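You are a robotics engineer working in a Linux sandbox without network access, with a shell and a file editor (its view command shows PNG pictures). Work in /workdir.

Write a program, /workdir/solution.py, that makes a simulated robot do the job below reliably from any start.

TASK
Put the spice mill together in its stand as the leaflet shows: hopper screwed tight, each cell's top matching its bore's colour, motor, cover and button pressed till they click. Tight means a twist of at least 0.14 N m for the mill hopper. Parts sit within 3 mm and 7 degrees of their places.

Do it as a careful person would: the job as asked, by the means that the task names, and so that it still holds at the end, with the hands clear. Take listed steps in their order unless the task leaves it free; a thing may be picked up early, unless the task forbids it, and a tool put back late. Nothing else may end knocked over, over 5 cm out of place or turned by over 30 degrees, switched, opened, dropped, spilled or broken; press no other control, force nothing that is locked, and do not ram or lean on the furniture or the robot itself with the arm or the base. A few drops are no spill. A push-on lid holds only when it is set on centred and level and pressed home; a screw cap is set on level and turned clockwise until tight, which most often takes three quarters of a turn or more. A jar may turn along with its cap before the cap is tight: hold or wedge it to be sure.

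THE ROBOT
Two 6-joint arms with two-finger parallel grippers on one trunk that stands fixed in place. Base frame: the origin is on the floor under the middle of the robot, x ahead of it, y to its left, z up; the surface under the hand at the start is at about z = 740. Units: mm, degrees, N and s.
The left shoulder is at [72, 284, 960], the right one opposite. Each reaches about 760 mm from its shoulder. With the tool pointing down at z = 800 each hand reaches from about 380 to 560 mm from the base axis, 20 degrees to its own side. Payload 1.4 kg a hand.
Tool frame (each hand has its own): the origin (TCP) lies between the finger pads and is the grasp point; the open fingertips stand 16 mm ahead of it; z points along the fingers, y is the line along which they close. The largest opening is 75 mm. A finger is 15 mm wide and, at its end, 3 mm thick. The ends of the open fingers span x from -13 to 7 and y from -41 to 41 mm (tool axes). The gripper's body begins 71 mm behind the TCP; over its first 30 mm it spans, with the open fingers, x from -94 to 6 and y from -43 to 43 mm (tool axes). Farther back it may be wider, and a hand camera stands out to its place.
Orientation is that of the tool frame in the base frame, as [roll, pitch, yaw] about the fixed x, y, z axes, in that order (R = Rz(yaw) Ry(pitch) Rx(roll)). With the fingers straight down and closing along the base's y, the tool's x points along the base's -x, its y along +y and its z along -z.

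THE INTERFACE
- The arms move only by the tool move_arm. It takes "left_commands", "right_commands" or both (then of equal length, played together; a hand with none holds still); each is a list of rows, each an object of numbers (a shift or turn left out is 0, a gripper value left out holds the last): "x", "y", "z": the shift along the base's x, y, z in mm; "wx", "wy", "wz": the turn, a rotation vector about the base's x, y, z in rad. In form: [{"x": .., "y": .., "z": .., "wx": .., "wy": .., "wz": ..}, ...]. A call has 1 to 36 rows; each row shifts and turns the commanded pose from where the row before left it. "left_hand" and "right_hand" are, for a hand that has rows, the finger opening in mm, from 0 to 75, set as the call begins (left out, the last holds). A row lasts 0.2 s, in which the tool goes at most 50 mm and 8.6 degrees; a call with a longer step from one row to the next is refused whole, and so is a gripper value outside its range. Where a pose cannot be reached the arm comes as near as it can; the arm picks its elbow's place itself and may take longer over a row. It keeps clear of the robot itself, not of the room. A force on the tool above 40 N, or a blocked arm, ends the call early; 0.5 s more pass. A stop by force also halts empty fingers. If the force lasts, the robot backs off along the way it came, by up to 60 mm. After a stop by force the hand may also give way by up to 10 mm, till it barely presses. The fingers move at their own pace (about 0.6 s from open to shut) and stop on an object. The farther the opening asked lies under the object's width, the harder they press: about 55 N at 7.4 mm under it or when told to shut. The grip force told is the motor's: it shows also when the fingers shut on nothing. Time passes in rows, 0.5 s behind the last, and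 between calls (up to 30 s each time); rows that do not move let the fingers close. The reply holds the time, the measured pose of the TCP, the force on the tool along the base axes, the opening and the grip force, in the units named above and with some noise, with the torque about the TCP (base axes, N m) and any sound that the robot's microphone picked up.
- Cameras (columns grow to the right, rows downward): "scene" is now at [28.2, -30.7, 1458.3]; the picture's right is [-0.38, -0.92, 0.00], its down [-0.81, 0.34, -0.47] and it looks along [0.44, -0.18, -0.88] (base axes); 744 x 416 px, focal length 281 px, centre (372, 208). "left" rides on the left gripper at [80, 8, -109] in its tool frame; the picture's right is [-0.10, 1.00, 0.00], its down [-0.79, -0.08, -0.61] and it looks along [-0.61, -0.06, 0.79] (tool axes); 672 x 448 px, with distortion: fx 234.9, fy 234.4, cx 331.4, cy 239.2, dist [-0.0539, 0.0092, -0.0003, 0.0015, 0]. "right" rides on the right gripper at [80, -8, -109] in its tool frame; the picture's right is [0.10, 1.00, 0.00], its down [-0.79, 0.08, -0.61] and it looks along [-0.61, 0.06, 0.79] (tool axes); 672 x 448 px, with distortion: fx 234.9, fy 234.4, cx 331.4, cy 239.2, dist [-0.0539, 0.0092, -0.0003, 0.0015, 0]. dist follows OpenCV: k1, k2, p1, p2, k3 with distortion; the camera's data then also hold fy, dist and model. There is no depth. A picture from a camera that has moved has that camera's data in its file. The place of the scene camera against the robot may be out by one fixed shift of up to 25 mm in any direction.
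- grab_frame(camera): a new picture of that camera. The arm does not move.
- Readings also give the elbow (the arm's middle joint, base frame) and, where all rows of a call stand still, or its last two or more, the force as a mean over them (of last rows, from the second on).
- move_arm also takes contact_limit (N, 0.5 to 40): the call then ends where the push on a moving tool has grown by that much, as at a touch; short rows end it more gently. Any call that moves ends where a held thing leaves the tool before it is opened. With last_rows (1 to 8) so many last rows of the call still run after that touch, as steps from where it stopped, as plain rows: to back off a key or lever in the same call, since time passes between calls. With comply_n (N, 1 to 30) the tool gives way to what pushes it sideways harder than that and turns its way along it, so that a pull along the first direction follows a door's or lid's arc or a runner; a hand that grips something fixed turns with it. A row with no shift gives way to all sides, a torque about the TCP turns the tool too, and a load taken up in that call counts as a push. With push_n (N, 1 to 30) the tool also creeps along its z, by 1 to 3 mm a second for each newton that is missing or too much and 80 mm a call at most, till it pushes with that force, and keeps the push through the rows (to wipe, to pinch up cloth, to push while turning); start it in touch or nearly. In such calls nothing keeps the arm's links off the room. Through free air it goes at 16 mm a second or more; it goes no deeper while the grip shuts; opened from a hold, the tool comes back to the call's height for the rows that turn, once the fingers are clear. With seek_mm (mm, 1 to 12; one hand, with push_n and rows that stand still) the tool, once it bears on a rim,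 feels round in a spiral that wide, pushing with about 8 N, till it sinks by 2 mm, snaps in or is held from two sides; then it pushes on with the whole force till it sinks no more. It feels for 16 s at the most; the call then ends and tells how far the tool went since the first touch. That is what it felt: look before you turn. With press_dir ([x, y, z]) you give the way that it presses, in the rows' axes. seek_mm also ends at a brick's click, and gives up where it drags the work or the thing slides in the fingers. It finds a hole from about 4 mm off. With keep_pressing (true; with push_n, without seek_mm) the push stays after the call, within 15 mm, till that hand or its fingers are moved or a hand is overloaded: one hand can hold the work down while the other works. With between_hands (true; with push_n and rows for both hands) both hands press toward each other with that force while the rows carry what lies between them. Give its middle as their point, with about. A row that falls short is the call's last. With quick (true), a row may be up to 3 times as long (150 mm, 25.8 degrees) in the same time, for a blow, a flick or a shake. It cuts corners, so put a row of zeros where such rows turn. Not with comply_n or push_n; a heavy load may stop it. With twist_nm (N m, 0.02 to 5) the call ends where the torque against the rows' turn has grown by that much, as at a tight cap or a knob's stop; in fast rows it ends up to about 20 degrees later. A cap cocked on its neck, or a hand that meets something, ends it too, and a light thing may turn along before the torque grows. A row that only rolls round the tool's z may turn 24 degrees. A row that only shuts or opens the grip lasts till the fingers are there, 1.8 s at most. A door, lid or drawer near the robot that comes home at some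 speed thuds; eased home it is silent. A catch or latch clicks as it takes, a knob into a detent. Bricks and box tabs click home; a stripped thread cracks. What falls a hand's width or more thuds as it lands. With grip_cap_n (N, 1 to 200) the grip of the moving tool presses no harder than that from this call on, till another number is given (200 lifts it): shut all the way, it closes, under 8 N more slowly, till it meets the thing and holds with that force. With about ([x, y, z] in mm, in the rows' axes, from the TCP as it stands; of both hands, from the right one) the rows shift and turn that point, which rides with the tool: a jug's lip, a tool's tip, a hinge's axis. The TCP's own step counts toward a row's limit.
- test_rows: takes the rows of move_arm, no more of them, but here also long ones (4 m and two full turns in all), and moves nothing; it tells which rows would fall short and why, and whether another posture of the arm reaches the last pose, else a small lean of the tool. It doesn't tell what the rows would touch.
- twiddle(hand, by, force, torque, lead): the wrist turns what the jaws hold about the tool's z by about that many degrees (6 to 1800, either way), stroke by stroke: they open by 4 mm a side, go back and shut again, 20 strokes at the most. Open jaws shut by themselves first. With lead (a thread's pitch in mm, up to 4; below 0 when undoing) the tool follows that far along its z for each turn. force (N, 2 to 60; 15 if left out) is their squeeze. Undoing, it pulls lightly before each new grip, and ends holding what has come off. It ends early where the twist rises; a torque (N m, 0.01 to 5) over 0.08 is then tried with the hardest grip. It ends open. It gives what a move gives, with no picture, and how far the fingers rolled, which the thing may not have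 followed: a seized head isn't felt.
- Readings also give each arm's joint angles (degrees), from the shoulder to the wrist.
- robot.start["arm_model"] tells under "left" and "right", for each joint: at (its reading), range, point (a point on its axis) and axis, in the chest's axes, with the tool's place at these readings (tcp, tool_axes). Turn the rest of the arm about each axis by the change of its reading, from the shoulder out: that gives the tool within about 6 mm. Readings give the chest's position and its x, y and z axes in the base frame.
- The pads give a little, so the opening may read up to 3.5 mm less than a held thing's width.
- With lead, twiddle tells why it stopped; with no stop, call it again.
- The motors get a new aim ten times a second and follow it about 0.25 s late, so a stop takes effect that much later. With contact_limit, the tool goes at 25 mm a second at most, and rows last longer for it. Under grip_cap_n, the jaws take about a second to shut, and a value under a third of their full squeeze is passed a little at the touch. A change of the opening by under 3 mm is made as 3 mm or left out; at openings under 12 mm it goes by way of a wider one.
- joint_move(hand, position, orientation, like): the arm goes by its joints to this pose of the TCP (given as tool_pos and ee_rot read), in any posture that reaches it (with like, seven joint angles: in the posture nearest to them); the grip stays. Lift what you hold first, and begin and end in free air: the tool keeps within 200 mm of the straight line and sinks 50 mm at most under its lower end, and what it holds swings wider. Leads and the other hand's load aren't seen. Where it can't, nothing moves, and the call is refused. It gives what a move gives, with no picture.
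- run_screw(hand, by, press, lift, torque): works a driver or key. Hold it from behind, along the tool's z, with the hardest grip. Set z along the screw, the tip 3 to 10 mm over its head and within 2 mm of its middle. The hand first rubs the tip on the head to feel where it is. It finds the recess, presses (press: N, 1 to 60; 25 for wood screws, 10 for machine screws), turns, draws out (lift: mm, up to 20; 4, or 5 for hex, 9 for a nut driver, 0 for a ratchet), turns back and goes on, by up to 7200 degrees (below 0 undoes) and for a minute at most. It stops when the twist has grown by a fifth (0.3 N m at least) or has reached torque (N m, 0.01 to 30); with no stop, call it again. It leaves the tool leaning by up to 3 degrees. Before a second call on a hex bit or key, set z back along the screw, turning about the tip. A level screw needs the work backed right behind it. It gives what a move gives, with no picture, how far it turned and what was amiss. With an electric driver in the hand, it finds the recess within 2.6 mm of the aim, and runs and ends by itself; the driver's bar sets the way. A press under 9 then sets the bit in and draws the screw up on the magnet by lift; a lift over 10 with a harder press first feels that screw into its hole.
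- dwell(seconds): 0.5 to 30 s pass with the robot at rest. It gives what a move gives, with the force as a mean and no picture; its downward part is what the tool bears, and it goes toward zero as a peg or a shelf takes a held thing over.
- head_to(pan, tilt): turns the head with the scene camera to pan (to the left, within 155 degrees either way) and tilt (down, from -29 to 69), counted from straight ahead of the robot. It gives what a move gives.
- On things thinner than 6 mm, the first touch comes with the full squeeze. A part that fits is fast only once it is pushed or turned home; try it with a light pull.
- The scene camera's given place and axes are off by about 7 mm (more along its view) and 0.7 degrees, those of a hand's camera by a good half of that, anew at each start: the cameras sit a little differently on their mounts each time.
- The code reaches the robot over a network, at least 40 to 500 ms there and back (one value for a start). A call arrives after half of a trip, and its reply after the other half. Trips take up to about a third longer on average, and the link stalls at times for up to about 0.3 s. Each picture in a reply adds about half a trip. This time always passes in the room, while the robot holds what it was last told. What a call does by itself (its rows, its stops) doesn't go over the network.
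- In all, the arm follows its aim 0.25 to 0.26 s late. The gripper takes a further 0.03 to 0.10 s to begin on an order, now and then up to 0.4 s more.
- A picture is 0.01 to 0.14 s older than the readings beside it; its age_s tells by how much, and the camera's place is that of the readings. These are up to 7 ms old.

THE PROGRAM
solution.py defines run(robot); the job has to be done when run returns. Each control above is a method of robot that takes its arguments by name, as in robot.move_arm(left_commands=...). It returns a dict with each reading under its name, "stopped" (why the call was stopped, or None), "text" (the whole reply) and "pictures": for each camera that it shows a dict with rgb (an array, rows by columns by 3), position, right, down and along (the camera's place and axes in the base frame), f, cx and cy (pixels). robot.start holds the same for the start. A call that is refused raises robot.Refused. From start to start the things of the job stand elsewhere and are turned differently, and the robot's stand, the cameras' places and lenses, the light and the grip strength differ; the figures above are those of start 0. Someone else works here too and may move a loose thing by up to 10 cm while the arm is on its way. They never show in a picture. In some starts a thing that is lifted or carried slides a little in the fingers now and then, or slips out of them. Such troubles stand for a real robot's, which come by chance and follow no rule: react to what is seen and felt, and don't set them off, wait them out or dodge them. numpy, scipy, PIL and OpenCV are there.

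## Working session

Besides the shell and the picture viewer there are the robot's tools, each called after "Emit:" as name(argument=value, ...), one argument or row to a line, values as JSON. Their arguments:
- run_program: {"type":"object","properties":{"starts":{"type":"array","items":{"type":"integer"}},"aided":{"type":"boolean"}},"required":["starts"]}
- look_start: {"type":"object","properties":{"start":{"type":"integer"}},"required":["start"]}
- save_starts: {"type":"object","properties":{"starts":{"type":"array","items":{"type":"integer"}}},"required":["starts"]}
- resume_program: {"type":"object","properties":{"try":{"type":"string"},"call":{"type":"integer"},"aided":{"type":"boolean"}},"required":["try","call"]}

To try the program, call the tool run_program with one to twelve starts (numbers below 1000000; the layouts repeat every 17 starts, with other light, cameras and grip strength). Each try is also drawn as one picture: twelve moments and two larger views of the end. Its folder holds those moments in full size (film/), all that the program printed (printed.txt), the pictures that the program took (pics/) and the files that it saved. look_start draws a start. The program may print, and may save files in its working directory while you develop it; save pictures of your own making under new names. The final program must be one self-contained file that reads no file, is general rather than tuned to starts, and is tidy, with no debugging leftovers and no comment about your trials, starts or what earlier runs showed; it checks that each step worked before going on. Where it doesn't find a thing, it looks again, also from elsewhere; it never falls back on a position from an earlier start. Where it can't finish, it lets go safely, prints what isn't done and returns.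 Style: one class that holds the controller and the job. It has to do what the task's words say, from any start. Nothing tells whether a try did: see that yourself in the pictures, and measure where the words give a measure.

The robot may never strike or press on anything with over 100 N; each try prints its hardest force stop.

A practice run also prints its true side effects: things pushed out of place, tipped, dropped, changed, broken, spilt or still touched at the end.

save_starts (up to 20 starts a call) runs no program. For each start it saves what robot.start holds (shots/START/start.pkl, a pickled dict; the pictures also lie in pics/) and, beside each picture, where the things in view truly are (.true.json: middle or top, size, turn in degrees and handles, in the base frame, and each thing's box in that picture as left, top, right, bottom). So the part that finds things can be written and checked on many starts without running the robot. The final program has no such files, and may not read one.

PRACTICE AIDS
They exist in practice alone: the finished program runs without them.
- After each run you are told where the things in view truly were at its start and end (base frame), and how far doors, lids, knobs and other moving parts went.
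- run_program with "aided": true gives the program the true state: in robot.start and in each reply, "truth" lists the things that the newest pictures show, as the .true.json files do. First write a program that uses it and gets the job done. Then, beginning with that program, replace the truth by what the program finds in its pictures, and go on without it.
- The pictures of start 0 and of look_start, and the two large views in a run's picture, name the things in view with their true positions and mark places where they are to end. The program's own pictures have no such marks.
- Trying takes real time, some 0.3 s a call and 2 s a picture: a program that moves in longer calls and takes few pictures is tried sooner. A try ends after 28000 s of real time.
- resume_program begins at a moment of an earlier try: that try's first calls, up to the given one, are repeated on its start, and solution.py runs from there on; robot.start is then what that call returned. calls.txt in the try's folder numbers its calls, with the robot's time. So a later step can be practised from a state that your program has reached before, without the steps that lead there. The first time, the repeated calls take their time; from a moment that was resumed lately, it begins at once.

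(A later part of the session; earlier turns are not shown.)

```bash
cd /workdir; python3 -c "
import json,pickle
for s in range(17):
    st=pickle.load(open(f'shots/{s}/start.pkl','rb'))
    print('---',s,st['left_tool_pos'],st['right_tool_pos'],st['head pan, tilt'],st['chest position'])
    T={}
    for c in ['scene','left','right']:
        for t in json.load(open(f'shots/{s}/pics/000_{c}.true.json'))['things']:
            T[(t['name'],tuple(t['centre']))]=t
    for k,t in T.items(): print('  ',t['name'],t['centre'],t['size'],t['yaw'],t['tilt'],t['foot_top_z'], {a:b for a,b in t.items() if a not in ('name','centre','size','yaw','tilt','foot_top_z','box')} or '')
"
```

```text
--- 0 [270.6, -34.0, 961.5] [159.0, -538.3, 998.9] [-22.4, 61.7] [-0.1, 0.1, 959.9]
   mill stand [375.0, -142.0, 751.0] [100.0, 100.0, 22.0] 112.0 0 [740.0, 762.0] 
   mill foot [668.0, -267.0, 762.0] [51.0, 51.0, 44.0] 116.0 0 [740.0, 784.0] 
   grinding cone [421.0, -452.0, 773.0] [30.0, 30.0, 66.0] 97.0 0 [740.0, 806.0] 
   battery cell [259.0, -291.0, 755.0] [14.0, 14.0, 50.0] -104.0 90 [748.0, 762.0] 
   battery cell [251.0, -324.0, 755.0] [14.0, 14.0, 50.0] -104.0 90 [748.0, 762.0] 
   battery cell [243.0, -357.0, 755.0] [14.0, 14.0, 50.0] -104.0 90 [748.0, 762.0] 
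   battery cell [235.0, -390.0, 755.0] [14.0, 14.0, 50.0] -104.0 90 [748.0, 762.0] 
   mill hopper [397.0, -377.0, 760.0] [50.0, 50.0, 40.0] 115.0 0 [740.0, 780.0] 
   motor unit [538.0, -232.0, 769.0] [49.0, 49.0, 58.0] -101.0 0 [740.0, 798.0] 
   mill cover [326.0, -532.0, 765.0] [51.0, 51.0, 82.0] -109.0 90 [740.0, 791.0] 
   mill button [409.0, -586.0, 747.0] [24.0, 24.0, 14.0] -30.0 0 [740.0, 754.0] 
   whipping paddle [103.0, -576.0, 769.0] [94.0, 34.0, 58.0] -120.0 0 [740.0, 798.0] 
   drive spindle [12.0, -624.0, 777.0] [35.0, 35.0, 75.0] -135.0 0 [740.0, 815.0] 
   processor lid [237.0, -682.0, 765.0] [131.0, 131.0, 50.0] 135.0 0 [740.0, 790.0] 
   processor base [38.0, -775.0, 807.0] [208.0, 140.0, 135.0] -135.0 0 [740.0, 875.0] 
   cell rest [247.0, -341.0, 747.0] [140.0, 64.0, 14.0] -104.0 0 [740.0, 754.0] 
--- 1 [297.5, 153.8, 1006.1] [281.0, -433.4, 1006.5] [17.5, 50.1] [0.1, 0.0, 960.0]
   mill stand [522.0, 139.0, 751.0] [100.0, 100.0, 22.0] -87.0 0 [740.0, 762.0] 
   mill foot [633.0, 14.0, 762.0] [51.0, 51.0, 44.0] -2.0 0 [740.0, 784.0] 
   grinding cone [502.0, 270.0, 773.0] [30.0, 30.0, 66.0] 55.0 0 [740.0, 806.0] 
   battery cell [473.0, -12.0, 755.0] [14.0, 14.0, 50.0] -96.0 90 [748.0, 762.0] 
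   battery cell [470.0, -45.0, 755.0] [14.0, 14.0, 50.0] -96.0 90 [748.0, 762.0] 
   battery cell [467.0, -79.0, 755.0] [14.0, 14.0, 50.0] -96.0 90 [748.0, 762.0] 
   battery cell [463.0, -113.0, 755.0] [14.0, 14.0, 50.0] -96.0 90 [748.0, 762.0] 
   mill hopper [370.0, -64.0, 760.0] [50.0, 50.0, 40.0] 130.0 0 [740.0, 780.0] 
   motor unit [559.0, -66.0, 769.0] [49.0, 49.0, 58.0] 151.0 0 [740.0, 798.0] 
   mill cover [630.0, 190.0, 765.0] [51.0, 51.0, 82.0] -82.0 90 [740.0, 791.0] 
   mill button [400.0, 147.0, 747.0] [24.0, 24.0, 14.0] 8.0 0 [740.0, 754.0] 
   drive spindle [450.0, -433.0, 777.0] [35.0, 35.0, 75.0] -90.0 0 [740.0, 815.0] 
   paddle knob [450.0, -500.0, 748.0] [32.0, 32.0, 17.0] 180.0 0 [740.0, 757.0] 
   food pusher [450.0, -569.0, 767.0] [42.0, 42.0, 54.0] -90.0 0 [740.0, 794.0] 
   whipping paddle [480.0, -335.0, 769.0] [94.0, 34.0, 58.0] -75.0 0 [740.0, 798.0] 
   processor base [575.0, -521.0, 807.0] [208.0, 140.0, 135.0] -90.0 0 [740.0, 875.0] 
--- 2 [267.5, 453.8, 959.3] [342.5, -196.7, 961.0] [-3.9, 65.8] [-0.1, 0.1, 960.1]
   mill stand [632.0, 31.0, 751.0] [100.0, 100.0, 22.0] -50.0 0 [740.0, 762.0] 
   mill foot [489.0, 76.0, 762.0] [51.0, 51.0, 44.0] 12.0 0 [740.0, 784.0] 
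   grinding cone [398.0, 95.0, 773.0] [30.0, 30.0, 66.0] -33.0 0 [740.0, 806.0] 
   battery cell [454.0, -63.0, 755.0] [14.0, 14.0, 50.0] -86.0 90 [748.0, 762.0] 
   battery cell [456.0, -97.0, 755.0] [14.0, 14.0, 50.0] -86.0 90 [748.0, 762.0] 
   battery cell [459.0, -131.0, 755.0] [14.0, 14.0, 50.0] -86.0 90 [748.0, 762.0] 
   battery cell [461.0, -165.0, 755.0] [14.0, 14.0, 50.0] -86.0 90 [748.0, 762.0] 
   mill hopper [481.0, 167.0, 760.0] [50.0, 50.0, 40.0] 43.0 0 [740.0, 780.0] 
   motor unit [596.0, -182.0, 769.0] [49.0, 49.0, 58.0] -134.0 0 [740.0, 798.0] 
   mill cover [599.0, 160.0, 765.0] [51.0, 51.0, 82.0] 168.0 90 [740.0, 791.0] 
   mill button [283.0, 137.0, 747.0] [24.0, 24.0, 14.0] -101.0 0 [740.0, 754.0] 
   cell rest [457.0, -114.0, 747.0] [140.0, 64.0, 14.0] -86.0 0 [740.0, 754.0] 
   whipping paddle [480.0, -335.0, 769.0] [94.0, 34.0, 58.0] -75.0 0 [740.0, 798.0] 
   drive spindle [450.0, -433.0, 777.0] [35.0, 35.0, 75.0] -90.0 0 [740.0, 815.0] 
   paddle knob [450.0, -500.0, 748.0] [32.0, 32.0, 17.0] 180.0 0 [740.0, 757.0] 
   processor lid [650.0, -315.0, 765.0] [131.0, 131.0, 50.0] 180.0 0 [740.0, 790.0] 
--- 3 [337.0, 203.0, 961.2] [287.0, -418.9, 958.4] [32.3, 63.3] [-0.0, -0.1, 959.9]
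   mill stand [615.0, 106.0, 751.0] [100.0, 100.0, 22.0] -17.0 0 [740.0, 762.0] 
   mill foot [597.0, -120.0, 762.0] [51.0, 51.0, 44.0] -29.0 0 [740.0, 784.0] 
   grinding cone [331.0, 270.0, 773.0] [30.0, 30.0, 66.0] 163.0 0 [740.0, 806.0] 
   battery cell [492.0, 16.0, 755.0] [14.0, 14.0, 50.0] -95.0 90 [748.0, 762.0] 
   battery cell [489.0, -18.0, 755.0] [14.0, 14.0, 50.0] -95.0 90 [748.0, 762.0] 
   battery cell [486.0, -52.0, 755.0] [14.0, 14.0, 50.0] -95.0 90 [748.0, 762.0] 
   battery cell [483.0, -86.0, 755.0] [14.0, 14.0, 50.0] -95.0 90 [748.0, 762.0] 
   mill hopper [541.0, 228.0, 760.0] [50.0, 50.0, 40.0] 3.0 0 [740.0, 780.0] 
   motor unit [355.0, 185.0, 769.0] [49.0, 49.0, 58.0] 57.0 0 [740.0, 798.0] 
   mill cover [354.0, -65.0, 765.0] [51.0, 51.0, 82.0] 165.0 90 [740.0, 791.0] 
   mill button [497.0, 110.0, 747.0] [24.0, 24.0, 14.0] 0.0 0 [740.0, 754.0] 
   drive spindle [450.0, -383.0, 777.0] [35.0, 35.0, 75.0] -90.0 0 [740.0, 815.0] 
   paddle knob [450.0, -450.0, 748.0] [32.0, 32.0, 17.0] 180.0 0 [740.0, 757.0] 
   food pusher [450.0, -519.0, 767.0] [42.0, 42.0, 54.0] -90.0 0 [740.0, 794.0] 
   whipping paddle [480.0, -285.0, 769.0] [94.0, 34.0, 58.0] -75.0 0 [740.0, 798.0] 
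   processor base [575.0, -471.0, 807.0] [208.0, 140.0, 135.0] -90.0 0 [740.0, 875.0] 
--- 4 [308.0, 358.4, 960.9] [310.1, -360.5, 958.9] [8.4, 51.5] [0.1, -0.0, 960.0]
   mill stand [588.0, 339.0, 751.0] [100.0, 100.0, 22.0] 92.0 0 [740.0, 762.0] 
   mill foot [640.0, 151.0, 762.0] [51.0, 51.0, 44.0] -152.0 0 [740.0, 784.0] 
   grinding cone [428.0, 331.0, 773.0] [30.0, 30.0, 66.0] -102.0 0 [740.0, 806.0] 
   battery cell [393.0, 142.0, 755.0] [14.0, 14.0, 50.0] -66.0 90 [748.0, 762.0] 
   battery cell [407.0, 111.0, 755.0] [14.0, 14.0, 50.0] -66.0 90 [748.0, 762.0] 
   battery cell [421.0, 80.0, 755.0] [14.0, 14.0, 50.0] -66.0 90 [748.0, 762.0] 
   battery cell [436.0, 49.0, 755.0] [14.0, 14.0, 50.0] -66.0 90 [748.0, 762.0] 
   mill hopper [582.0, 64.0, 760.0] [50.0, 50.0, 40.0] 133.0 0 [740.0, 780.0] 
   motor unit [540.0, 186.0, 769.0] [49.0, 49.0, 58.0] 100.0 0 [740.0, 798.0] 
   mill cover [571.0, -49.0, 765.0] [51.0, 51.0, 82.0] -151.0 90 [740.0, 791.0] 
   mill button [488.0, 301.0, 747.0] [24.0, 24.0, 14.0] 110.0 0 [740.0, 754.0] 
   drive spindle [450.0, -383.0, 777.0] [35.0, 35.0, 75.0] -90.0 0 [740.0, 815.0] 
   paddle knob [450.0, -450.0, 748.0] [32.0, 32.0, 17.0] 180.0 0 [740.0, 757.0] 
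   whipping paddle [480.0, -285.0, 769.0] [94.0, 34.0, 58.0] -75.0 0 [740.0, 798.0] 
   food pusher [450.0, -519.0, 767.0] [42.0, 42.0, 54.0] -90.0 0 [740.0, 794.0] 
   processor base [575.0, -471.0, 807.0] [208.0, 140.0, 135.0] -90.0 0 [740.0, 875.0] 
--- 5 [327.7, 221.1, 961.1] [291.8, -413.1, 959.4] [5.8, 59.2] [-0.2, 0.0, 960.2]
   mill stand [533.0, 283.0, 751.0] [100.0, 100.0, 22.0] 14.0 0 [740.0, 762.0] 
   mill foot [638.0, 102.0, 762.0] [51.0, 51.0, 44.0] 137.0 0 [740.0, 784.0] 
   grinding cone [597.0, -10.0, 773.0] [30.0, 30.0, 66.0] -45.0 0 [740.0, 806.0] 
   battery cell [451.0, 83.0, 755.0] [14.0, 14.0, 50.0] -105.0 90 [748.0, 762.0] 
   battery cell [443.0, 50.0, 755.0] [14.0, 14.0, 50.0] -105.0 90 [748.0, 762.0] 
   battery cell [434.0, 17.0, 755.0] [14.0, 14.0, 50.0] -105.0 90 [748.0, 762.0] 
   battery cell [425.0, -16.0, 755.0] [14.0, 14.0, 50.0] -105.0 90 [748.0, 762.0] 
   mill hopper [308.0, 130.0, 760.0] [50.0, 50.0, 40.0] -58.0 0 [740.0, 780.0] 
   motor unit [547.0, 66.0, 769.0] [49.0, 49.0, 58.0] 69.0 0 [740.0, 798.0] 
   mill cover [586.0, -189.0, 765.0] [51.0, 51.0, 82.0] 92.0 90 [740.0, 791.0] 
   mill button [490.0, 162.0, 747.0] [24.0, 24.0, 14.0] -164.0 0 [740.0, 754.0] 
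   drive spindle [500.0, -433.0, 777.0] [35.0, 35.0, 75.0] -90.0 0 [740.0, 815.0] 
   cell rest [438.0, 34.0, 747.0] [140.0, 64.0, 14.0] -105.0 0 [740.0, 754.0] 
   paddle knob [500.0, -500.0, 748.0] [32.0, 32.0, 17.0] 180.0 0 [740.0, 757.0] 
   whipping paddle [530.0, -335.0, 769.0] [94.0, 34.0, 58.0] -75.0 0 [740.0, 798.0] 
   food pusher [500.0, -569.0, 767.0] [42.0, 42.0, 54.0] -90.0 0 [740.0, 794.0] 
--- 6 [340.8, 199.6, 961.0] [310.7, -123.0, 961.2] [3.8, 59.6] [0.0, 0.1, 960.1]
   mill stand [332.0, 222.0, 751.0] [100.0, 100.0, 22.0] -40.0 0 [740.0, 762.0] 
   mill foot [642.0, 315.0, 762.0] [51.0, 51.0, 44.0] 17.0 0 [740.0, 784.0] 
   grinding cone [630.0, 104.0, 773.0] [30.0, 30.0, 66.0] -98.0 0 [740.0, 806.0] 
   battery cell [410.0, 84.0, 755.0] [14.0, 14.0, 50.0] -117.0 90 [748.0, 762.0] 
   battery cell [394.0, 54.0, 755.0] [14.0, 14.0, 50.0] -117.0 90 [748.0, 762.0] 
   battery cell [379.0, 24.0, 755.0] [14.0, 14.0, 50.0] -117.0 90 [748.0, 762.0] 
   battery cell [364.0, -7.0, 755.0] [14.0, 14.0, 50.0] -117.0 90 [748.0, 762.0] 
   mill hopper [610.0, 167.0, 760.0] [50.0, 50.0, 40.0] 13.0 0 [740.0, 780.0] 
   motor unit [540.0, -78.0, 769.0] [49.0, 49.0, 58.0] 133.0 0 [740.0, 798.0] 
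   mill cover [561.0, 11.0, 765.0] [51.0, 51.0, 82.0] 58.0 90 [740.0, 791.0] 
   mill button [509.0, -184.0, 747.0] [24.0, 24.0, 14.0] 9.0 0 [740.0, 754.0] 
   cell rest [387.0, 39.0, 747.0] [140.0, 64.0, 14.0] -117.0 0 [740.0, 754.0] 
   whipping paddle [480.0, -285.0, 769.0] [94.0, 34.0, 58.0] -75.0 0 [740.0, 798.0] 
   drive spindle [450.0, -383.0, 777.0] [35.0, 35.0, 75.0] -90.0 0 [740.0, 815.0] 
   paddle knob [450.0, -450.0, 748.0] [32.0, 32.0, 17.0] 180.0 0 [740.0, 757.0] 
   processor lid [650.0, -265.0, 765.0] [131.0, 131.0, 50.0] 180.0 0 [740.0, 790.0] 
--- 7 [323.9, 81.9, 961.0] [298.4, -149.7, 993.6] [-3.1, 60.0] [0.1, -0.2, 960.1]
   mill stand [309.0, -106.0, 751.0] [100.0, 100.0, 22.0] 19.0 0 [740.0, 762.0] 
   mill foot [408.0, 201.0, 762.0] [51.0, 51.0, 44.0] 124.0 0 [740.0, 784.0] 
   grinding cone [614.0, 122.0, 773.0] [30.0, 30.0, 66.0] 110.0 0 [740.0, 806.0] 
   battery cell [446.0, -29.0, 755.0] [14.0, 14.0, 50.0] -70.0 90 [748.0, 762.0] 
   battery cell [457.0, -61.0, 755.0] [14.0, 14.0, 50.0] -70.0 90 [748.0, 762.0] 
   battery cell [469.0, -92.0, 755.0] [14.0, 14.0, 50.0] -70.0 90 [748.0, 762.0] 
   battery cell [481.0, -124.0, 755.0] [14.0, 14.0, 50.0] -70.0 90 [748.0, 762.0] 
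   mill hopper [579.0, -54.0, 760.0] [50.0, 50.0, 40.0] -105.0 0 [740.0, 780.0] 
   motor unit [588.0, 32.0, 769.0] [49.0, 49.0, 58.0] 97.0 0 [740.0, 798.0] 
   mill cover [646.0, -241.0, 765.0] [51.0, 51.0, 82.0] -22.0 90 [740.0, 791.0] 
   mill button [552.0, -165.0, 747.0] [24.0, 24.0, 14.0] -61.0 0 [740.0, 754.0] 
   cell rest [463.0, -76.0, 747.0] [140.0, 64.0, 14.0] -70.0 0 [740.0, 754.0] 
   whipping paddle [480.0, -385.0, 769.0] [94.0, 34.0, 58.0] -75.0 0 [740.0, 798.0] 
   drive spindle [450.0, -483.0, 777.0] [35.0, 35.0, 75.0] -90.0 0 [740.0, 815.0] 
--- 8 [285.1, 175.6, 1022.7] [282.0, -428.2, 959.8] [5.5, 57.5] [0.0, 0.1, 960.0]
   mill stand [363.0, 201.0, 751.0] [100.0, 100.0, 22.0] 122.0 0 [740.0, 762.0] 
   mill foot [519.0, 206.0, 762.0] [51.0, 51.0, 44.0] 144.0 0 [740.0, 784.0] 
   grinding cone [617.0, 202.0, 773.0] [30.0, 30.0, 66.0] -53.0 0 [740.0, 806.0] 
   battery cell [468.0, -7.0, 755.0] [14.0, 14.0, 50.0] -93.0 90 [748.0, 762.0] 
   battery cell [466.0, -41.0, 755.0] [14.0, 14.0, 50.0] -93.0 90 [748.0, 762.0] 
   battery cell [464.0, -75.0, 755.0] [14.0, 14.0, 50.0] -93.0 90 [748.0, 762.0] 
   battery cell [462.0, -109.0, 755.0] [14.0, 14.0, 50.0] -93.0 90 [748.0, 762.0] 
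   mill hopper [567.0, 294.0, 760.0] [50.0, 50.0, 40.0] 115.0 0 [740.0, 780.0] 
   motor unit [556.0, 24.0, 769.0] [49.0, 49.0, 58.0] -50.0 0 [740.0, 798.0] 
   mill cover [572.0, -80.0, 765.0] [51.0, 51.0, 82.0] 105.0 90 [740.0, 791.0] 
   mill button [305.0, 6.0, 747.0] [24.0, 24.0, 14.0] -170.0 0 [740.0, 754.0] 
   drive spindle [450.0, -433.0, 777.0] [35.0, 35.0, 75.0] -90.0 0 [740.0, 815.0] 
   paddle knob [450.0, -500.0, 748.0] [32.0, 32.0, 17.0] 180.0 0 [740.0, 757.0] 
   food pusher [450.0, -569.0, 767.0] [42.0, 42.0, 54.0] -90.0 0 [740.0, 794.0] 
   whipping paddle [480.0, -335.0, 769.0] [94.0, 34.0, 58.0] -75.0 0 [740.0, 798.0] 
   processor base [575.0, -521.0, 807.0] [208.0, 140.0, 135.0] -90.0 0 [740.0, 875.0] 
--- 9 [310.6, 125.5, 960.8] [255.4, -99.1, 1006.6] [5.6, 57.6] [-0.0, -0.1, 960.0]
   mill stand [581.0, 42.0, 751.0] [100.0, 100.0, 22.0] -18.0 0 [740.0, 762.0] 
   mill foot [361.0, 164.0, 762.0] [51.0, 51.0, 44.0] -70.0 0 [740.0, 784.0] 
   grinding cone [445.0, 279.0, 773.0] [30.0, 30.0, 66.0] 75.0 0 [740.0, 806.0] 
   battery cell [456.0, 59.0, 755.0] [14.0, 14.0, 50.0] -120.0 90 [748.0, 762.0] 
   battery cell [439.0, 29.0, 755.0] [14.0, 14.0, 50.0] -120.0 90 [748.0, 762.0] 
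   battery cell [422.0, 0.0, 755.0] [14.0, 14.0, 50.0] -120.0 90 [748.0, 762.0] 
   battery cell [405.0, -29.0, 755.0] [14.0, 14.0, 50.0] -120.0 90 [748.0, 762.0] 
   mill hopper [676.0, 174.0, 760.0] [50.0, 50.0, 40.0] -8.0 0 [740.0, 780.0] 
   motor unit [516.0, -237.0, 769.0] [49.0, 49.0, 58.0] -82.0 0 [740.0, 798.0] 
   mill cover [499.0, 197.0, 765.0] [51.0, 51.0, 82.0] -161.0 90 [740.0, 791.0] 
   mill button [546.0, -97.0, 747.0] [24.0, 24.0, 14.0] -96.0 0 [740.0, 754.0] 
   cell rest [431.0, 15.0, 747.0] [140.0, 64.0, 14.0] -120.0 0 [740.0, 754.0] 
   whipping paddle [480.0, -335.0, 769.0] [94.0, 34.0, 58.0] -75.0 0 [740.0, 798.0] 
--- 10 [307.5, 129.4, 961.2] [306.8, -543.8, 960.6] [-10.6, 53.1] [-0.0, 0.2, 960.0]
   mill stand [470.0, 41.0, 751.0] [100.0, 100.0, 22.0] 109.0 0 [740.0, 762.0] 
   mill foot [566.0, 154.0, 762.0] [51.0, 51.0, 44.0] -81.0 0 [740.0, 784.0] 
   grinding cone [678.0, 6.0, 773.0] [30.0, 30.0, 66.0] -16.0 0 [740.0, 806.0] 
   battery cell [446.0, -65.0, 755.0] [14.0, 14.0, 50.0] -85.0 90 [748.0, 762.0] 
   battery cell [449.0, -98.0, 755.0] [14.0, 14.0, 50.0] -85.0 90 [748.0, 762.0] 
   battery cell [452.0, -132.0, 755.0] [14.0, 14.0, 50.0] -85.0 90 [748.0, 762.0] 
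   battery cell [454.0, -166.0, 755.0] [14.0, 14.0, 50.0] -85.0 90 [748.0, 762.0] 
   mill hopper [569.0, -117.0, 760.0] [50.0, 50.0, 40.0] 89.0 0 [740.0, 780.0] 
   motor unit [608.0, 11.0, 769.0] [49.0, 49.0, 58.0] 109.0 0 [740.0, 798.0] 
   mill cover [595.0, -222.0, 765.0] [51.0, 51.0, 82.0] -119.0 90 [740.0, 791.0] 
   mill button [344.0, -121.0, 747.0] [24.0, 24.0, 14.0] 76.0 0 [740.0, 754.0] 
   drive spindle [450.0, -483.0, 777.0] [35.0, 35.0, 75.0] -90.0 0 [740.0, 815.0] 
   food pusher [450.0, -619.0, 767.0] [42.0, 42.0, 54.0] -90.0 0 [740.0, 794.0] 
   paddle knob [450.0, -550.0, 748.0] [32.0, 32.0, 17.0] 180.0 0 [740.0, 757.0] 
   whipping paddle [480.0, -385.0, 769.0] [94.0, 34.0, 58.0] -75.0 0 [740.0, 798.0] 
   processor base [575.0, -571.0, 807.0] [208.0, 140.0, 135.0] -90.0 0 [740.0, 875.0] 
--- 11 [268.8, 453.0, 959.1] [250.9, -468.9, 1019.6] [-19.2, 58.6] [0.1, -0.1, 959.9]
   mill stand [647.0, -17.0, 751.0] [100.0, 100.0, 22.0] 89.0 0 [740.0, 762.0] 
   mill foot [389.0, 160.0, 762.0] [51.0, 51.0, 44.0] -147.0 0 [740.0, 784.0] 
   grinding cone [532.0, 219.0, 773.0] [30.0, 30.0, 66.0] -12.0 0 [740.0, 806.0] 
   battery cell [463.0, -89.0, 755.0] [14.0, 14.0, 50.0] -108.0 90 [748.0, 762.0] 
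   battery cell [453.0, -121.0, 755.0] [14.0, 14.0, 50.0] -108.0 90 [748.0, 762.0] 
   battery cell [442.0, -153.0, 755.0] [14.0, 14.0, 50.0] -108.0 90 [748.0, 762.0] 
   battery cell [432.0, -186.0, 755.0] [14.0, 14.0, 50.0] -108.0 90 [748.0, 762.0] 
   mill hopper [669.0, 163.0, 760.0] [50.0, 50.0, 40.0] 83.0 0 [740.0, 780.0] 
   motor unit [577.0, -135.0, 769.0] [49.0, 49.0, 58.0] -150.0 0 [740.0, 798.0] 
   mill cover [589.0, -238.0, 765.0] [51.0, 51.0, 82.0] -77.0 90 [740.0, 791.0] 
   mill button [445.0, 81.0, 747.0] [24.0, 24.0, 14.0] 55.0 0 [740.0, 754.0] 
   drive spindle [450.0, -483.0, 777.0] [35.0, 35.0, 75.0] -90.0 0 [740.0, 815.0] 
   paddle knob [450.0, -550.0, 748.0] [32.0, 32.0, 17.0] 180.0 0 [740.0, 757.0] 
   food pusher [450.0, -619.0, 767.0] [42.0, 42.0, 54.0] -90.0 0 [740.0, 794.0] 
   whipping paddle [480.0, -385.0, 769.0] [94.0, 34.0, 58.0] -75.0 0 [740.0, 798.0] 
   processor base [575.0, -571.0, 807.0] [208.0, 140.0, 135.0] -90.0 0 [740.0, 875.0] 
--- 12 [316.5, 109.1, 961.1] [290.1, -165.7, 1022.8] [5.1, 57.9] [-0.1, -0.1, 960.2]
   mill stand [641.0, 20.0, 751.0] [100.0, 100.0, 22.0] 3.0 0 [740.0, 762.0] 
   mill foot [529.0, -4.0, 762.0] [51.0, 51.0, 44.0] 18.0 0 [740.0, 784.0] 
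   grinding cone [481.0, 154.0, 773.0] [30.0, 30.0, 66.0] 94.0 0 [740.0, 806.0] 
   battery cell [470.0, -108.0, 755.0] [14.0, 14.0, 50.0] -77.0 90 [748.0, 762.0] 
   battery cell [477.0, -141.0, 755.0] [14.0, 14.0, 50.0] -77.0 90 [748.0, 762.0] 
   battery cell [485.0, -175.0, 755.0] [14.0, 14.0, 50.0] -77.0 90 [748.0, 762.0] 
   battery cell [492.0, -208.0, 755.0] [14.0, 14.0, 50.0] -77.0 90 [748.0, 762.0] 
   mill hopper [556.0, 212.0, 760.0] [50.0, 50.0, 40.0] -50.0 0 [740.0, 780.0] 
   motor unit [629.0, -143.0, 769.0] [49.0, 49.0, 58.0] -161.0 0 [740.0, 798.0] 
   mill cover [372.0, -58.0, 765.0] [51.0, 51.0, 82.0] 10.0 90 [740.0, 791.0] 
   mill button [392.0, 150.0, 747.0] [24.0, 24.0, 14.0] -117.0 0 [740.0, 754.0] 
   cell rest [481.0, -158.0, 747.0] [140.0, 64.0, 14.0] -77.0 0 [740.0, 754.0] 
   whipping paddle [480.0, -385.0, 769.0] [94.0, 34.0, 58.0] -75.0 0 [740.0, 798.0] 
   drive spindle [450.0, -483.0, 777.0] [35.0, 35.0, 75.0] -90.0 0 [740.0, 815.0] 
--- 13 [356.8, 169.1, 960.1] [309.0, -126.3, 1003.4] [6.0, 57.1] [0.0, 0.0, 960.1]
   mill stand [568.0, 47.0, 751.0] [100.0, 100.0, 22.0] -78.0 0 [740.0, 762.0] 
   mill foot [582.0, 258.0, 762.0] [51.0, 51.0, 44.0] 116.0 0 [740.0, 784.0] 
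   grinding cone [473.0, 157.0, 773.0] [30.0, 30.0, 66.0] -72.0 0 [740.0, 806.0] 
   battery cell [462.0, -70.0, 755.0] [14.0, 14.0, 50.0] -95.0 90 [748.0, 762.0] 
   battery cell [460.0, -104.0, 755.0] [14.0, 14.0, 50.0] -95.0 90 [748.0, 762.0] 
   battery cell [457.0, -138.0, 755.0] [14.0, 14.0, 50.0] -95.0 90 [748.0, 762.0] 
   battery cell [454.0, -172.0, 755.0] [14.0, 14.0, 50.0] -95.0 90 [748.0, 762.0] 
   mill hopper [379.0, 196.0, 760.0] [50.0, 50.0, 40.0] 131.0 0 [740.0, 780.0] 
   motor unit [691.0, 32.0, 769.0] [49.0, 49.0, 58.0] 151.0 0 [740.0, 798.0] 
   mill cover [611.0, -127.0, 765.0] [51.0, 51.0, 82.0] 15.0 90 [740.0, 791.0] 
   mill button [343.0, 47.0, 747.0] [24.0, 24.0, 14.0] -1.0 0 [740.0, 754.0] 
   cell rest [458.0, -121.0, 747.0] [140.0, 64.0, 14.0] -95.0 0 [740.0, 754.0] 
   whipping paddle [480.0, -385.0, 769.0] [94.0, 34.0, 58.0] -75.0 0 [740.0, 798.0] 
   drive spindle [450.0, -483.0, 777.0] [35.0, 35.0, 75.0] -90.0 0 [740.0, 815.0] 
--- 14 [313.8, 115.2, 961.0] [267.1, -451.1, 1010.2] [13.7, 49.8] [-0.1, 0.1, 959.8]
   mill stand [657.0, 84.0, 751.0] [100.0, 100.0, 22.0] 7.0 0 [740.0, 762.0] 
   mill foot [644.0, -101.0, 762.0] [51.0, 51.0, 44.0] 145.0 0 [740.0, 784.0] 
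   grinding cone [356.0, -83.0, 773.0] [30.0, 30.0, 66.0] -160.0 0 [740.0, 806.0] 
   battery cell [500.0, -39.0, 755.0] [14.0, 14.0, 50.0] -121.0 90 [748.0, 762.0] 
   battery cell [482.0, -68.0, 755.0] [14.0, 14.0, 50.0] -121.0 90 [748.0, 762.0] 
   battery cell [465.0, -97.0, 755.0] [14.0, 14.0, 50.0] -121.0 90 [748.0, 762.0] 
   battery cell [447.0, -126.0, 755.0] [14.0, 14.0, 50.0] -121.0 90 [748.0, 762.0] 
   mill hopper [512.0, 82.0, 760.0] [50.0, 50.0, 40.0] 122.0 0 [740.0, 780.0] 
   motor unit [549.0, 194.0, 769.0] [49.0, 49.0, 58.0] 1.0 0 [740.0, 798.0] 
   mill cover [619.0, -238.0, 765.0] [51.0, 51.0, 82.0] -145.0 90 [740.0, 791.0] 
   mill button [356.0, 77.0, 747.0] [24.0, 24.0, 14.0] -35.0 0 [740.0, 754.0] 
   drive spindle [450.0, -483.0, 777.0] [35.0, 35.0, 75.0] -90.0 0 [740.0, 815.0] 
   whipping paddle [480.0, -385.0, 769.0] [94.0, 34.0, 58.0] -75.0 0 [740.0, 798.0] 
   paddle knob [450.0, -550.0, 748.0] [32.0, 32.0, 17.0] 180.0 0 [740.0, 757.0] 
   cell rest [473.0, -83.0, 747.0] [140.0, 64.0, 14.0] -121.0 0 [740.0, 754.0] 
   food pusher [450.0, -619.0, 767.0] [42.0, 42.0, 54.0] -90.0 0 [740.0, 794.0] 
--- 15 [320.4, 100.2, 960.9] [331.6, -214.7, 961.0] [-0.6, 57.6] [0.1, -0.1, 959.9]
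   mill stand [599.0, 17.0, 751.0] [100.0, 100.0, 22.0] 24.0 0 [740.0, 762.0] 
   mill foot [358.0, 119.0, 762.0] [51.0, 51.0, 44.0] -8.0 0 [740.0, 784.0] 
   grinding cone [404.0, -98.0, 773.0] [30.0, 30.0, 66.0] 178.0 0 [740.0, 806.0] 
   battery cell [481.0, 38.0, 755.0] [14.0, 14.0, 50.0] -91.0 90 [748.0, 762.0] 
   battery cell [480.0, 4.0, 755.0] [14.0, 14.0, 50.0] -91.0 90 [748.0, 762.0] 
   battery cell [480.0, -30.0, 755.0] [14.0, 14.0, 50.0] -91.0 90 [748.0, 762.0] 
   battery cell [479.0, -64.0, 755.0] [14.0, 14.0, 50.0] -91.0 90 [748.0, 762.0] 
   mill hopper [613.0, 186.0, 760.0] [50.0, 50.0, 40.0] 139.0 0 [740.0, 780.0] 
   motor unit [484.0, -195.0, 769.0] [49.0, 49.0, 58.0] 114.0 0 [740.0, 798.0] 
   mill cover [633.0, -220.0, 765.0] [51.0, 51.0, 82.0] -24.0 90 [740.0, 791.0] 
   mill button [427.0, -277.0, 747.0] [24.0, 24.0, 14.0] -108.0 0 [740.0, 754.0] 
   cell rest [480.0, -13.0, 747.0] [140.0, 64.0, 14.0] -91.0 0 [740.0, 754.0] 
   whipping paddle [480.0, -385.0, 769.0] [94.0, 34.0, 58.0] -75.0 0 [740.0, 798.0] 
   drive spindle [450.0, -483.0, 777.0] [35.0, 35.0, 75.0] -90.0 0 [740.0, 815.0] 
   processor lid [650.0, -365.0, 765.0] [131.0, 131.0, 50.0] 180.0 0 [740.0, 790.0] 
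   paddle knob [450.0, -550.0, 748.0] [32.0, 32.0, 17.0] 180.0 0 [740.0, 757.0] 
--- 16 [308.0, 129.4, 1009.7] [308.4, -129.2, 1000.8] [8.2, 59.4] [0.0, 0.1, 960.1]
   mill stand [390.0, 84.0, 751.0] [100.0, 100.0, 22.0] -112.0 0 [740.0, 762.0] 
   mill foot [593.0, -15.0, 762.0] [51.0, 51.0, 44.0] 179.0 0 [740.0, 784.0] 
   grinding cone [564.0, 186.0, 773.0] [30.0, 30.0, 66.0] -58.0 0 [740.0, 806.0] 
   battery cell [361.0, -46.0, 755.0] [14.0, 14.0, 50.0] -61.0 90 [748.0, 762.0] 
   battery cell [377.0, -76.0, 755.0] [14.0, 14.0, 50.0] -61.0 90 [748.0, 762.0] 
   battery cell [394.0, -105.0, 755.0] [14.0, 14.0, 50.0] -61.0 90 [748.0, 762.0] 
   battery cell [411.0, -135.0, 755.0] [14.0, 14.0, 50.0] -61.0 90 [748.0, 762.0] 
   mill hopper [551.0, 78.0, 760.0] [50.0, 50.0, 40.0] -129.0 0 [740.0, 780.0] 
   motor unit [663.0, -134.0, 769.0] [49.0, 49.0, 58.0] -47.0 0 [740.0, 798.0] 
   mill cover [658.0, 152.0, 765.0] [51.0, 51.0, 82.0] -11.0 90 [740.0, 791.0] 
   mill button [667.0, 0.0, 747.0] [24.0, 24.0, 14.0] -96.0 0 [740.0, 754.0] 
   cell rest [386.0, -91.0, 747.0] [140.0, 64.0, 14.0] -61.0 0 [740.0, 754.0] 
   whipping paddle [480.0, -385.0, 769.0] [94.0, 34.0, 58.0] -75.0 0 [740.0, 798.0] 
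   drive spindle [450.0, -483.0, 777.0] [35.0, 35.0, 75.0] -90.0 0 [740.0, 815.0] 
```

```bash
cd /workdir; mkdir -p tmp; python3 -c "
import cv2,numpy as np
ims=[cv2.imread(f'shots/{s}/pics/000_scene.png') for s in range(17)]
for k in range(3):
    sub=ims[k*6:k*6+6]
    while len(sub)<6: sub.append(np.zeros_like(ims[0]))
    cv2.imwrite(f'tmp/sc{k}.png',np.vstack([np.hstack(sub[i:i+2]) for i in (0,2,4)]))
"
```

```text
(no output)
```

View /workdir/tmp/sc0.png

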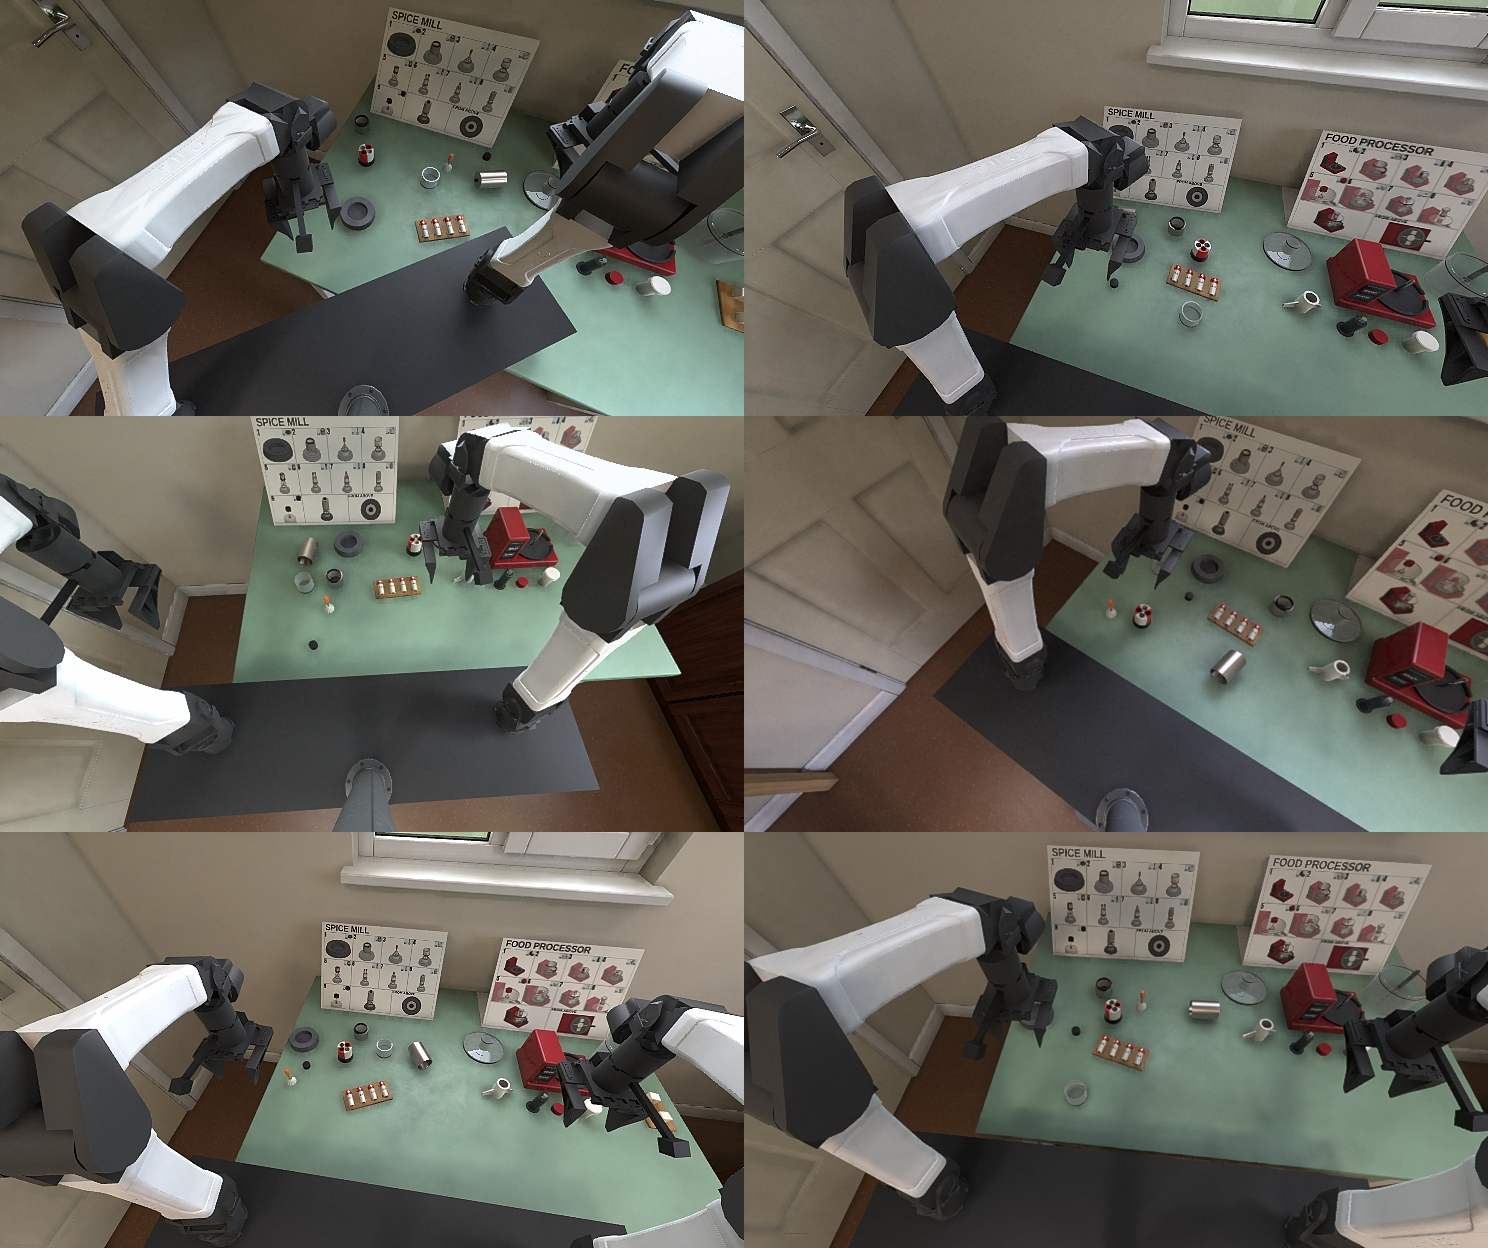

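View /workdir/tmp/sc1.png

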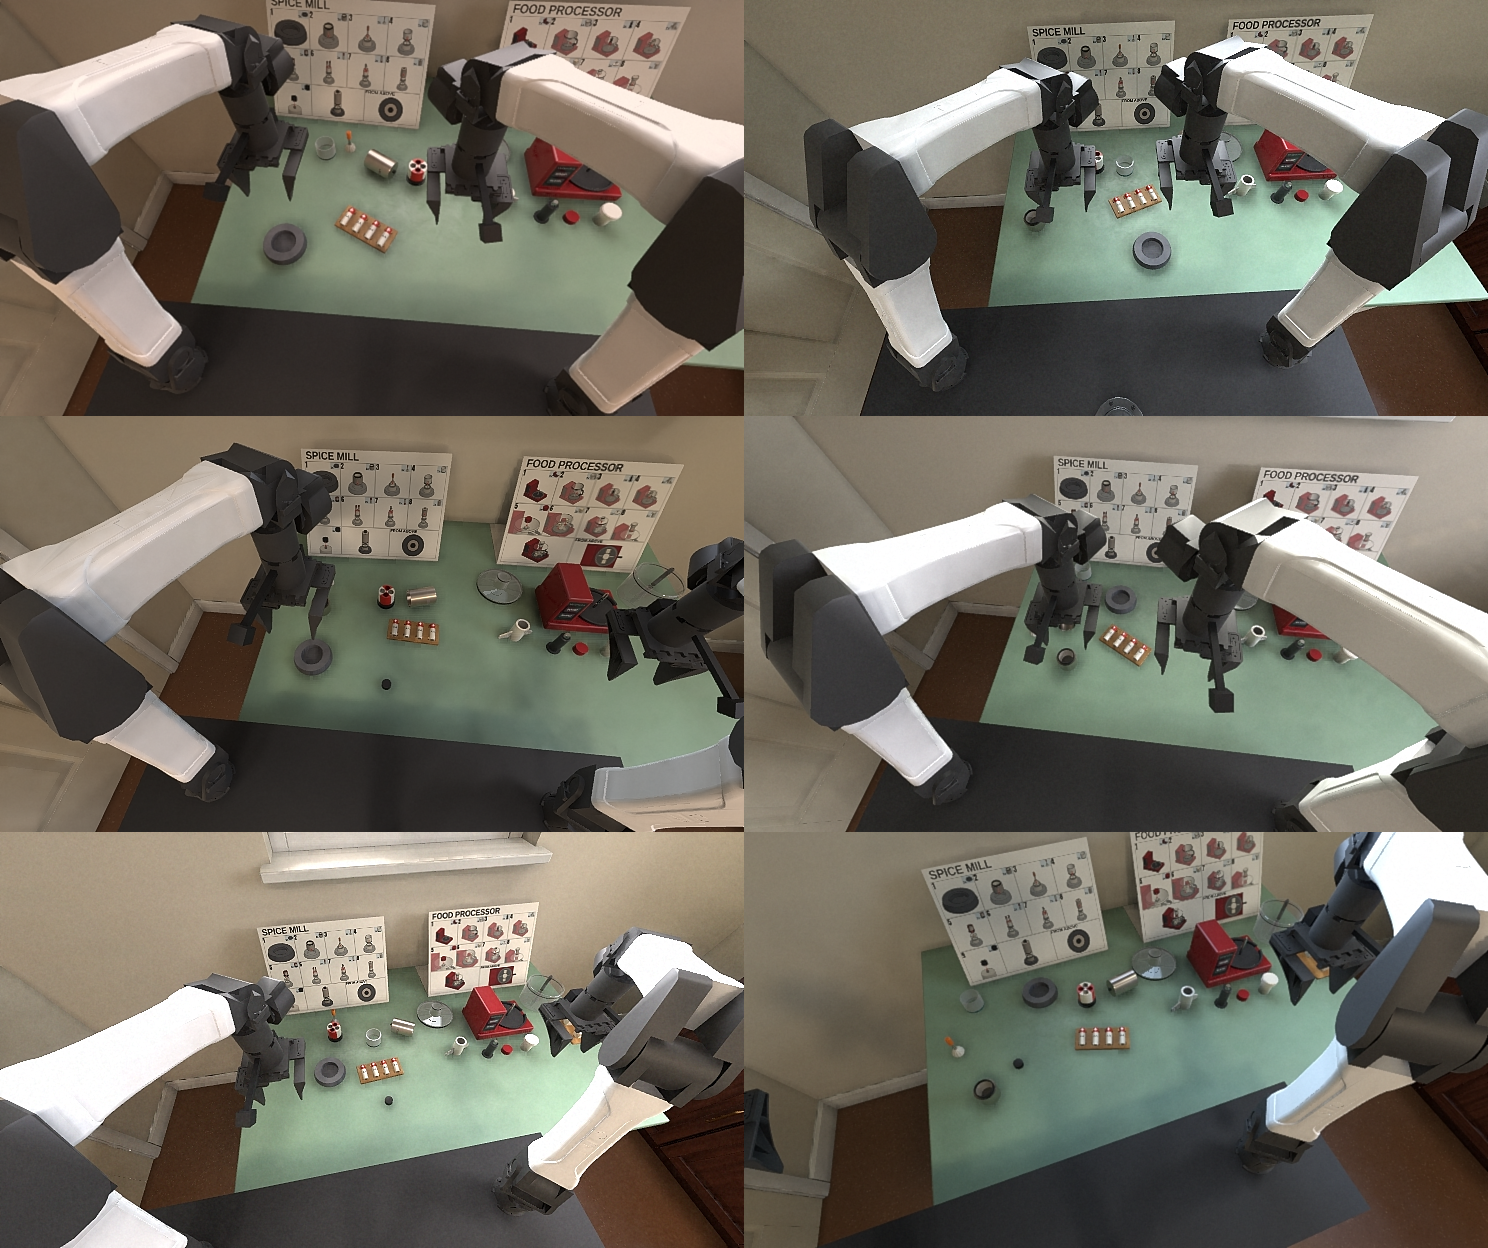

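View /workdir/tmp/sc2.png

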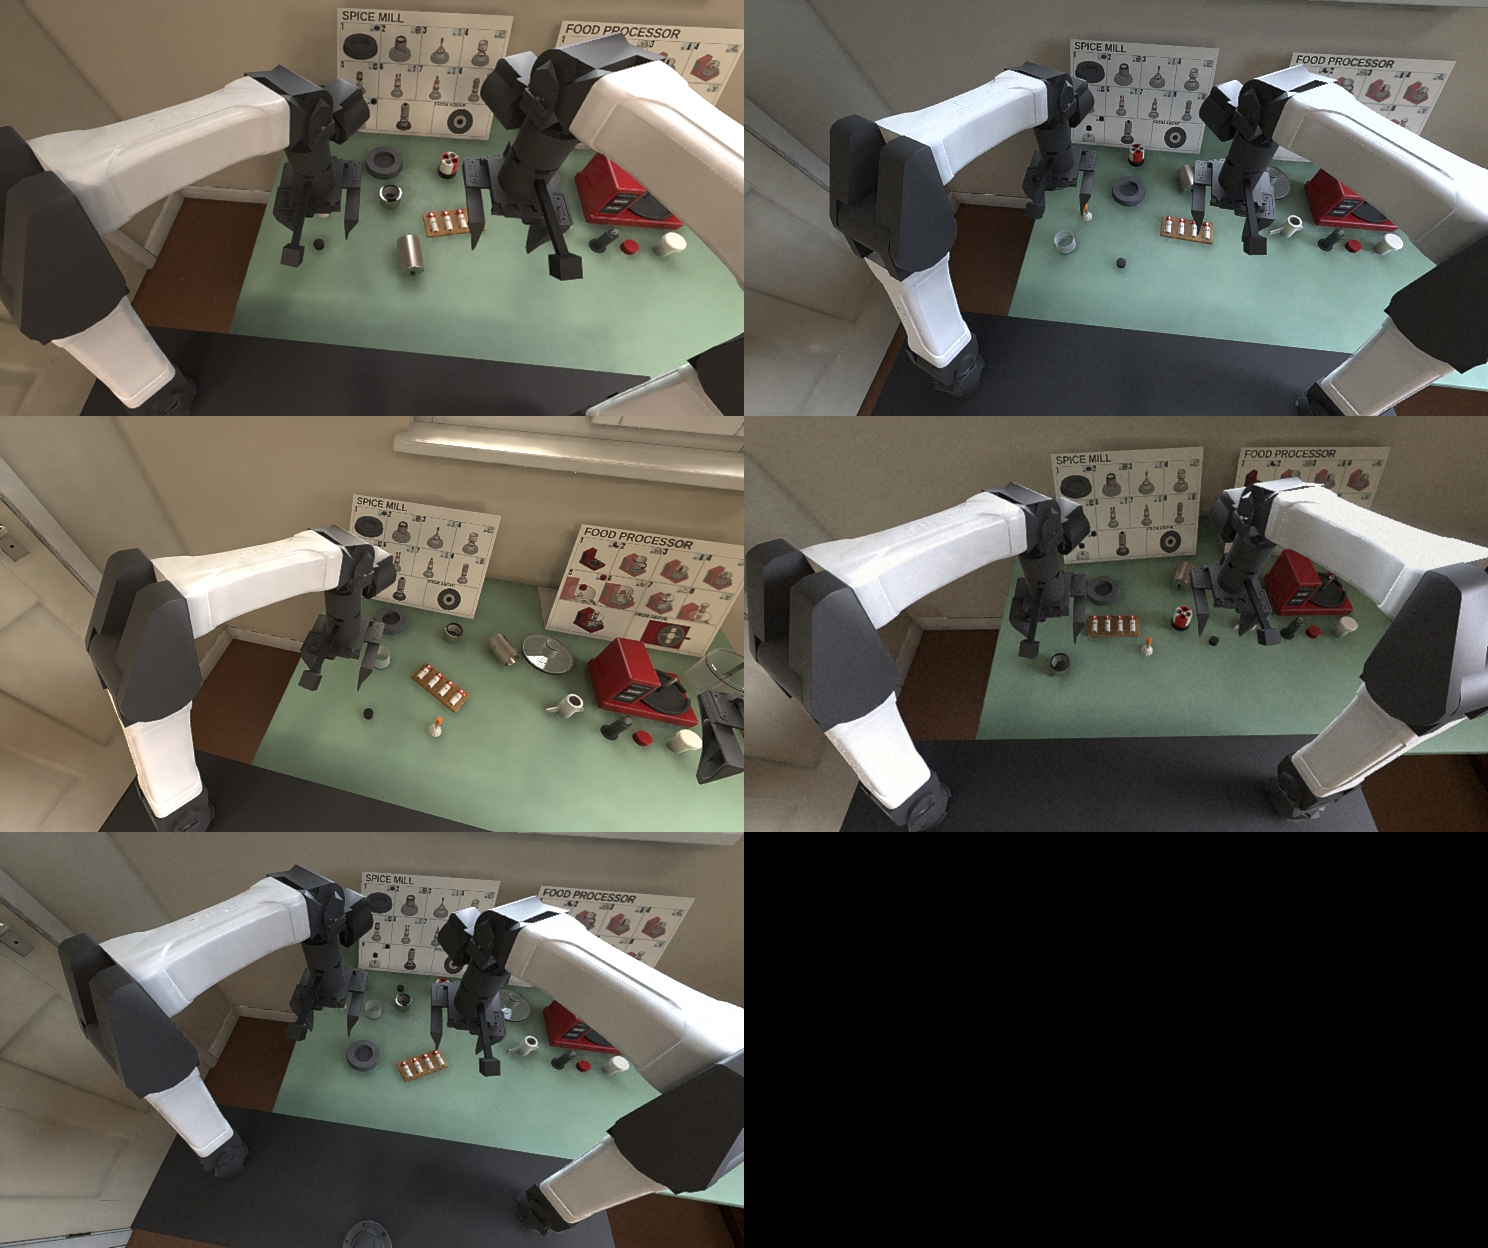

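Emit:
look_start(
  start=2,
)

```text
time_s: 0.0
left_tool_pos: [267.5, 453.8, 959.3]
left_ee_rot: [179.6, -0.3, -179.8]
left_ft_force: [-0.3, 0.0, 0.3]
left_torque: [0.0, 0.0, 0.04]
left_finger_gap: 75.1
left_grip_force: 0.0
left_joint angles: [-31.2, 5.2, 0.0, 104.0, 70.9, 90.5, -31.0]
left_elbow: [98.2, 322.8, 1223.0]
right_tool_pos: [342.5, -196.7, 961.0]
right_ee_rot: [179.6, 0.2, -179.7]
right_ft_force: [-1.0, -0.1, 0.1]
right_torque: [-0.03, 0.01, 0.03]
right_finger_gap: 75.1
right_grip_force: 0.0
right_joint angles: [17.4, 15.2, 0.0, 91.6, 72.9, 89.7, 17.2]
right_elbow: [144.8, -273.1, 1215.1]
chest position: [-0.1, 0.1, 960.1]
chest axes: [[1.0, -0.0004, 0.0], [0.0004, 1.0, 0.0], [0.0, 0.0, 1.0]]
head pan, tilt: [-3.9, 65.8]
pictures: runs/002_start2/pics/000_scene.png, runs/002_start2/pics/000_right.png, runs/002_start2/pics/000_left.png
```

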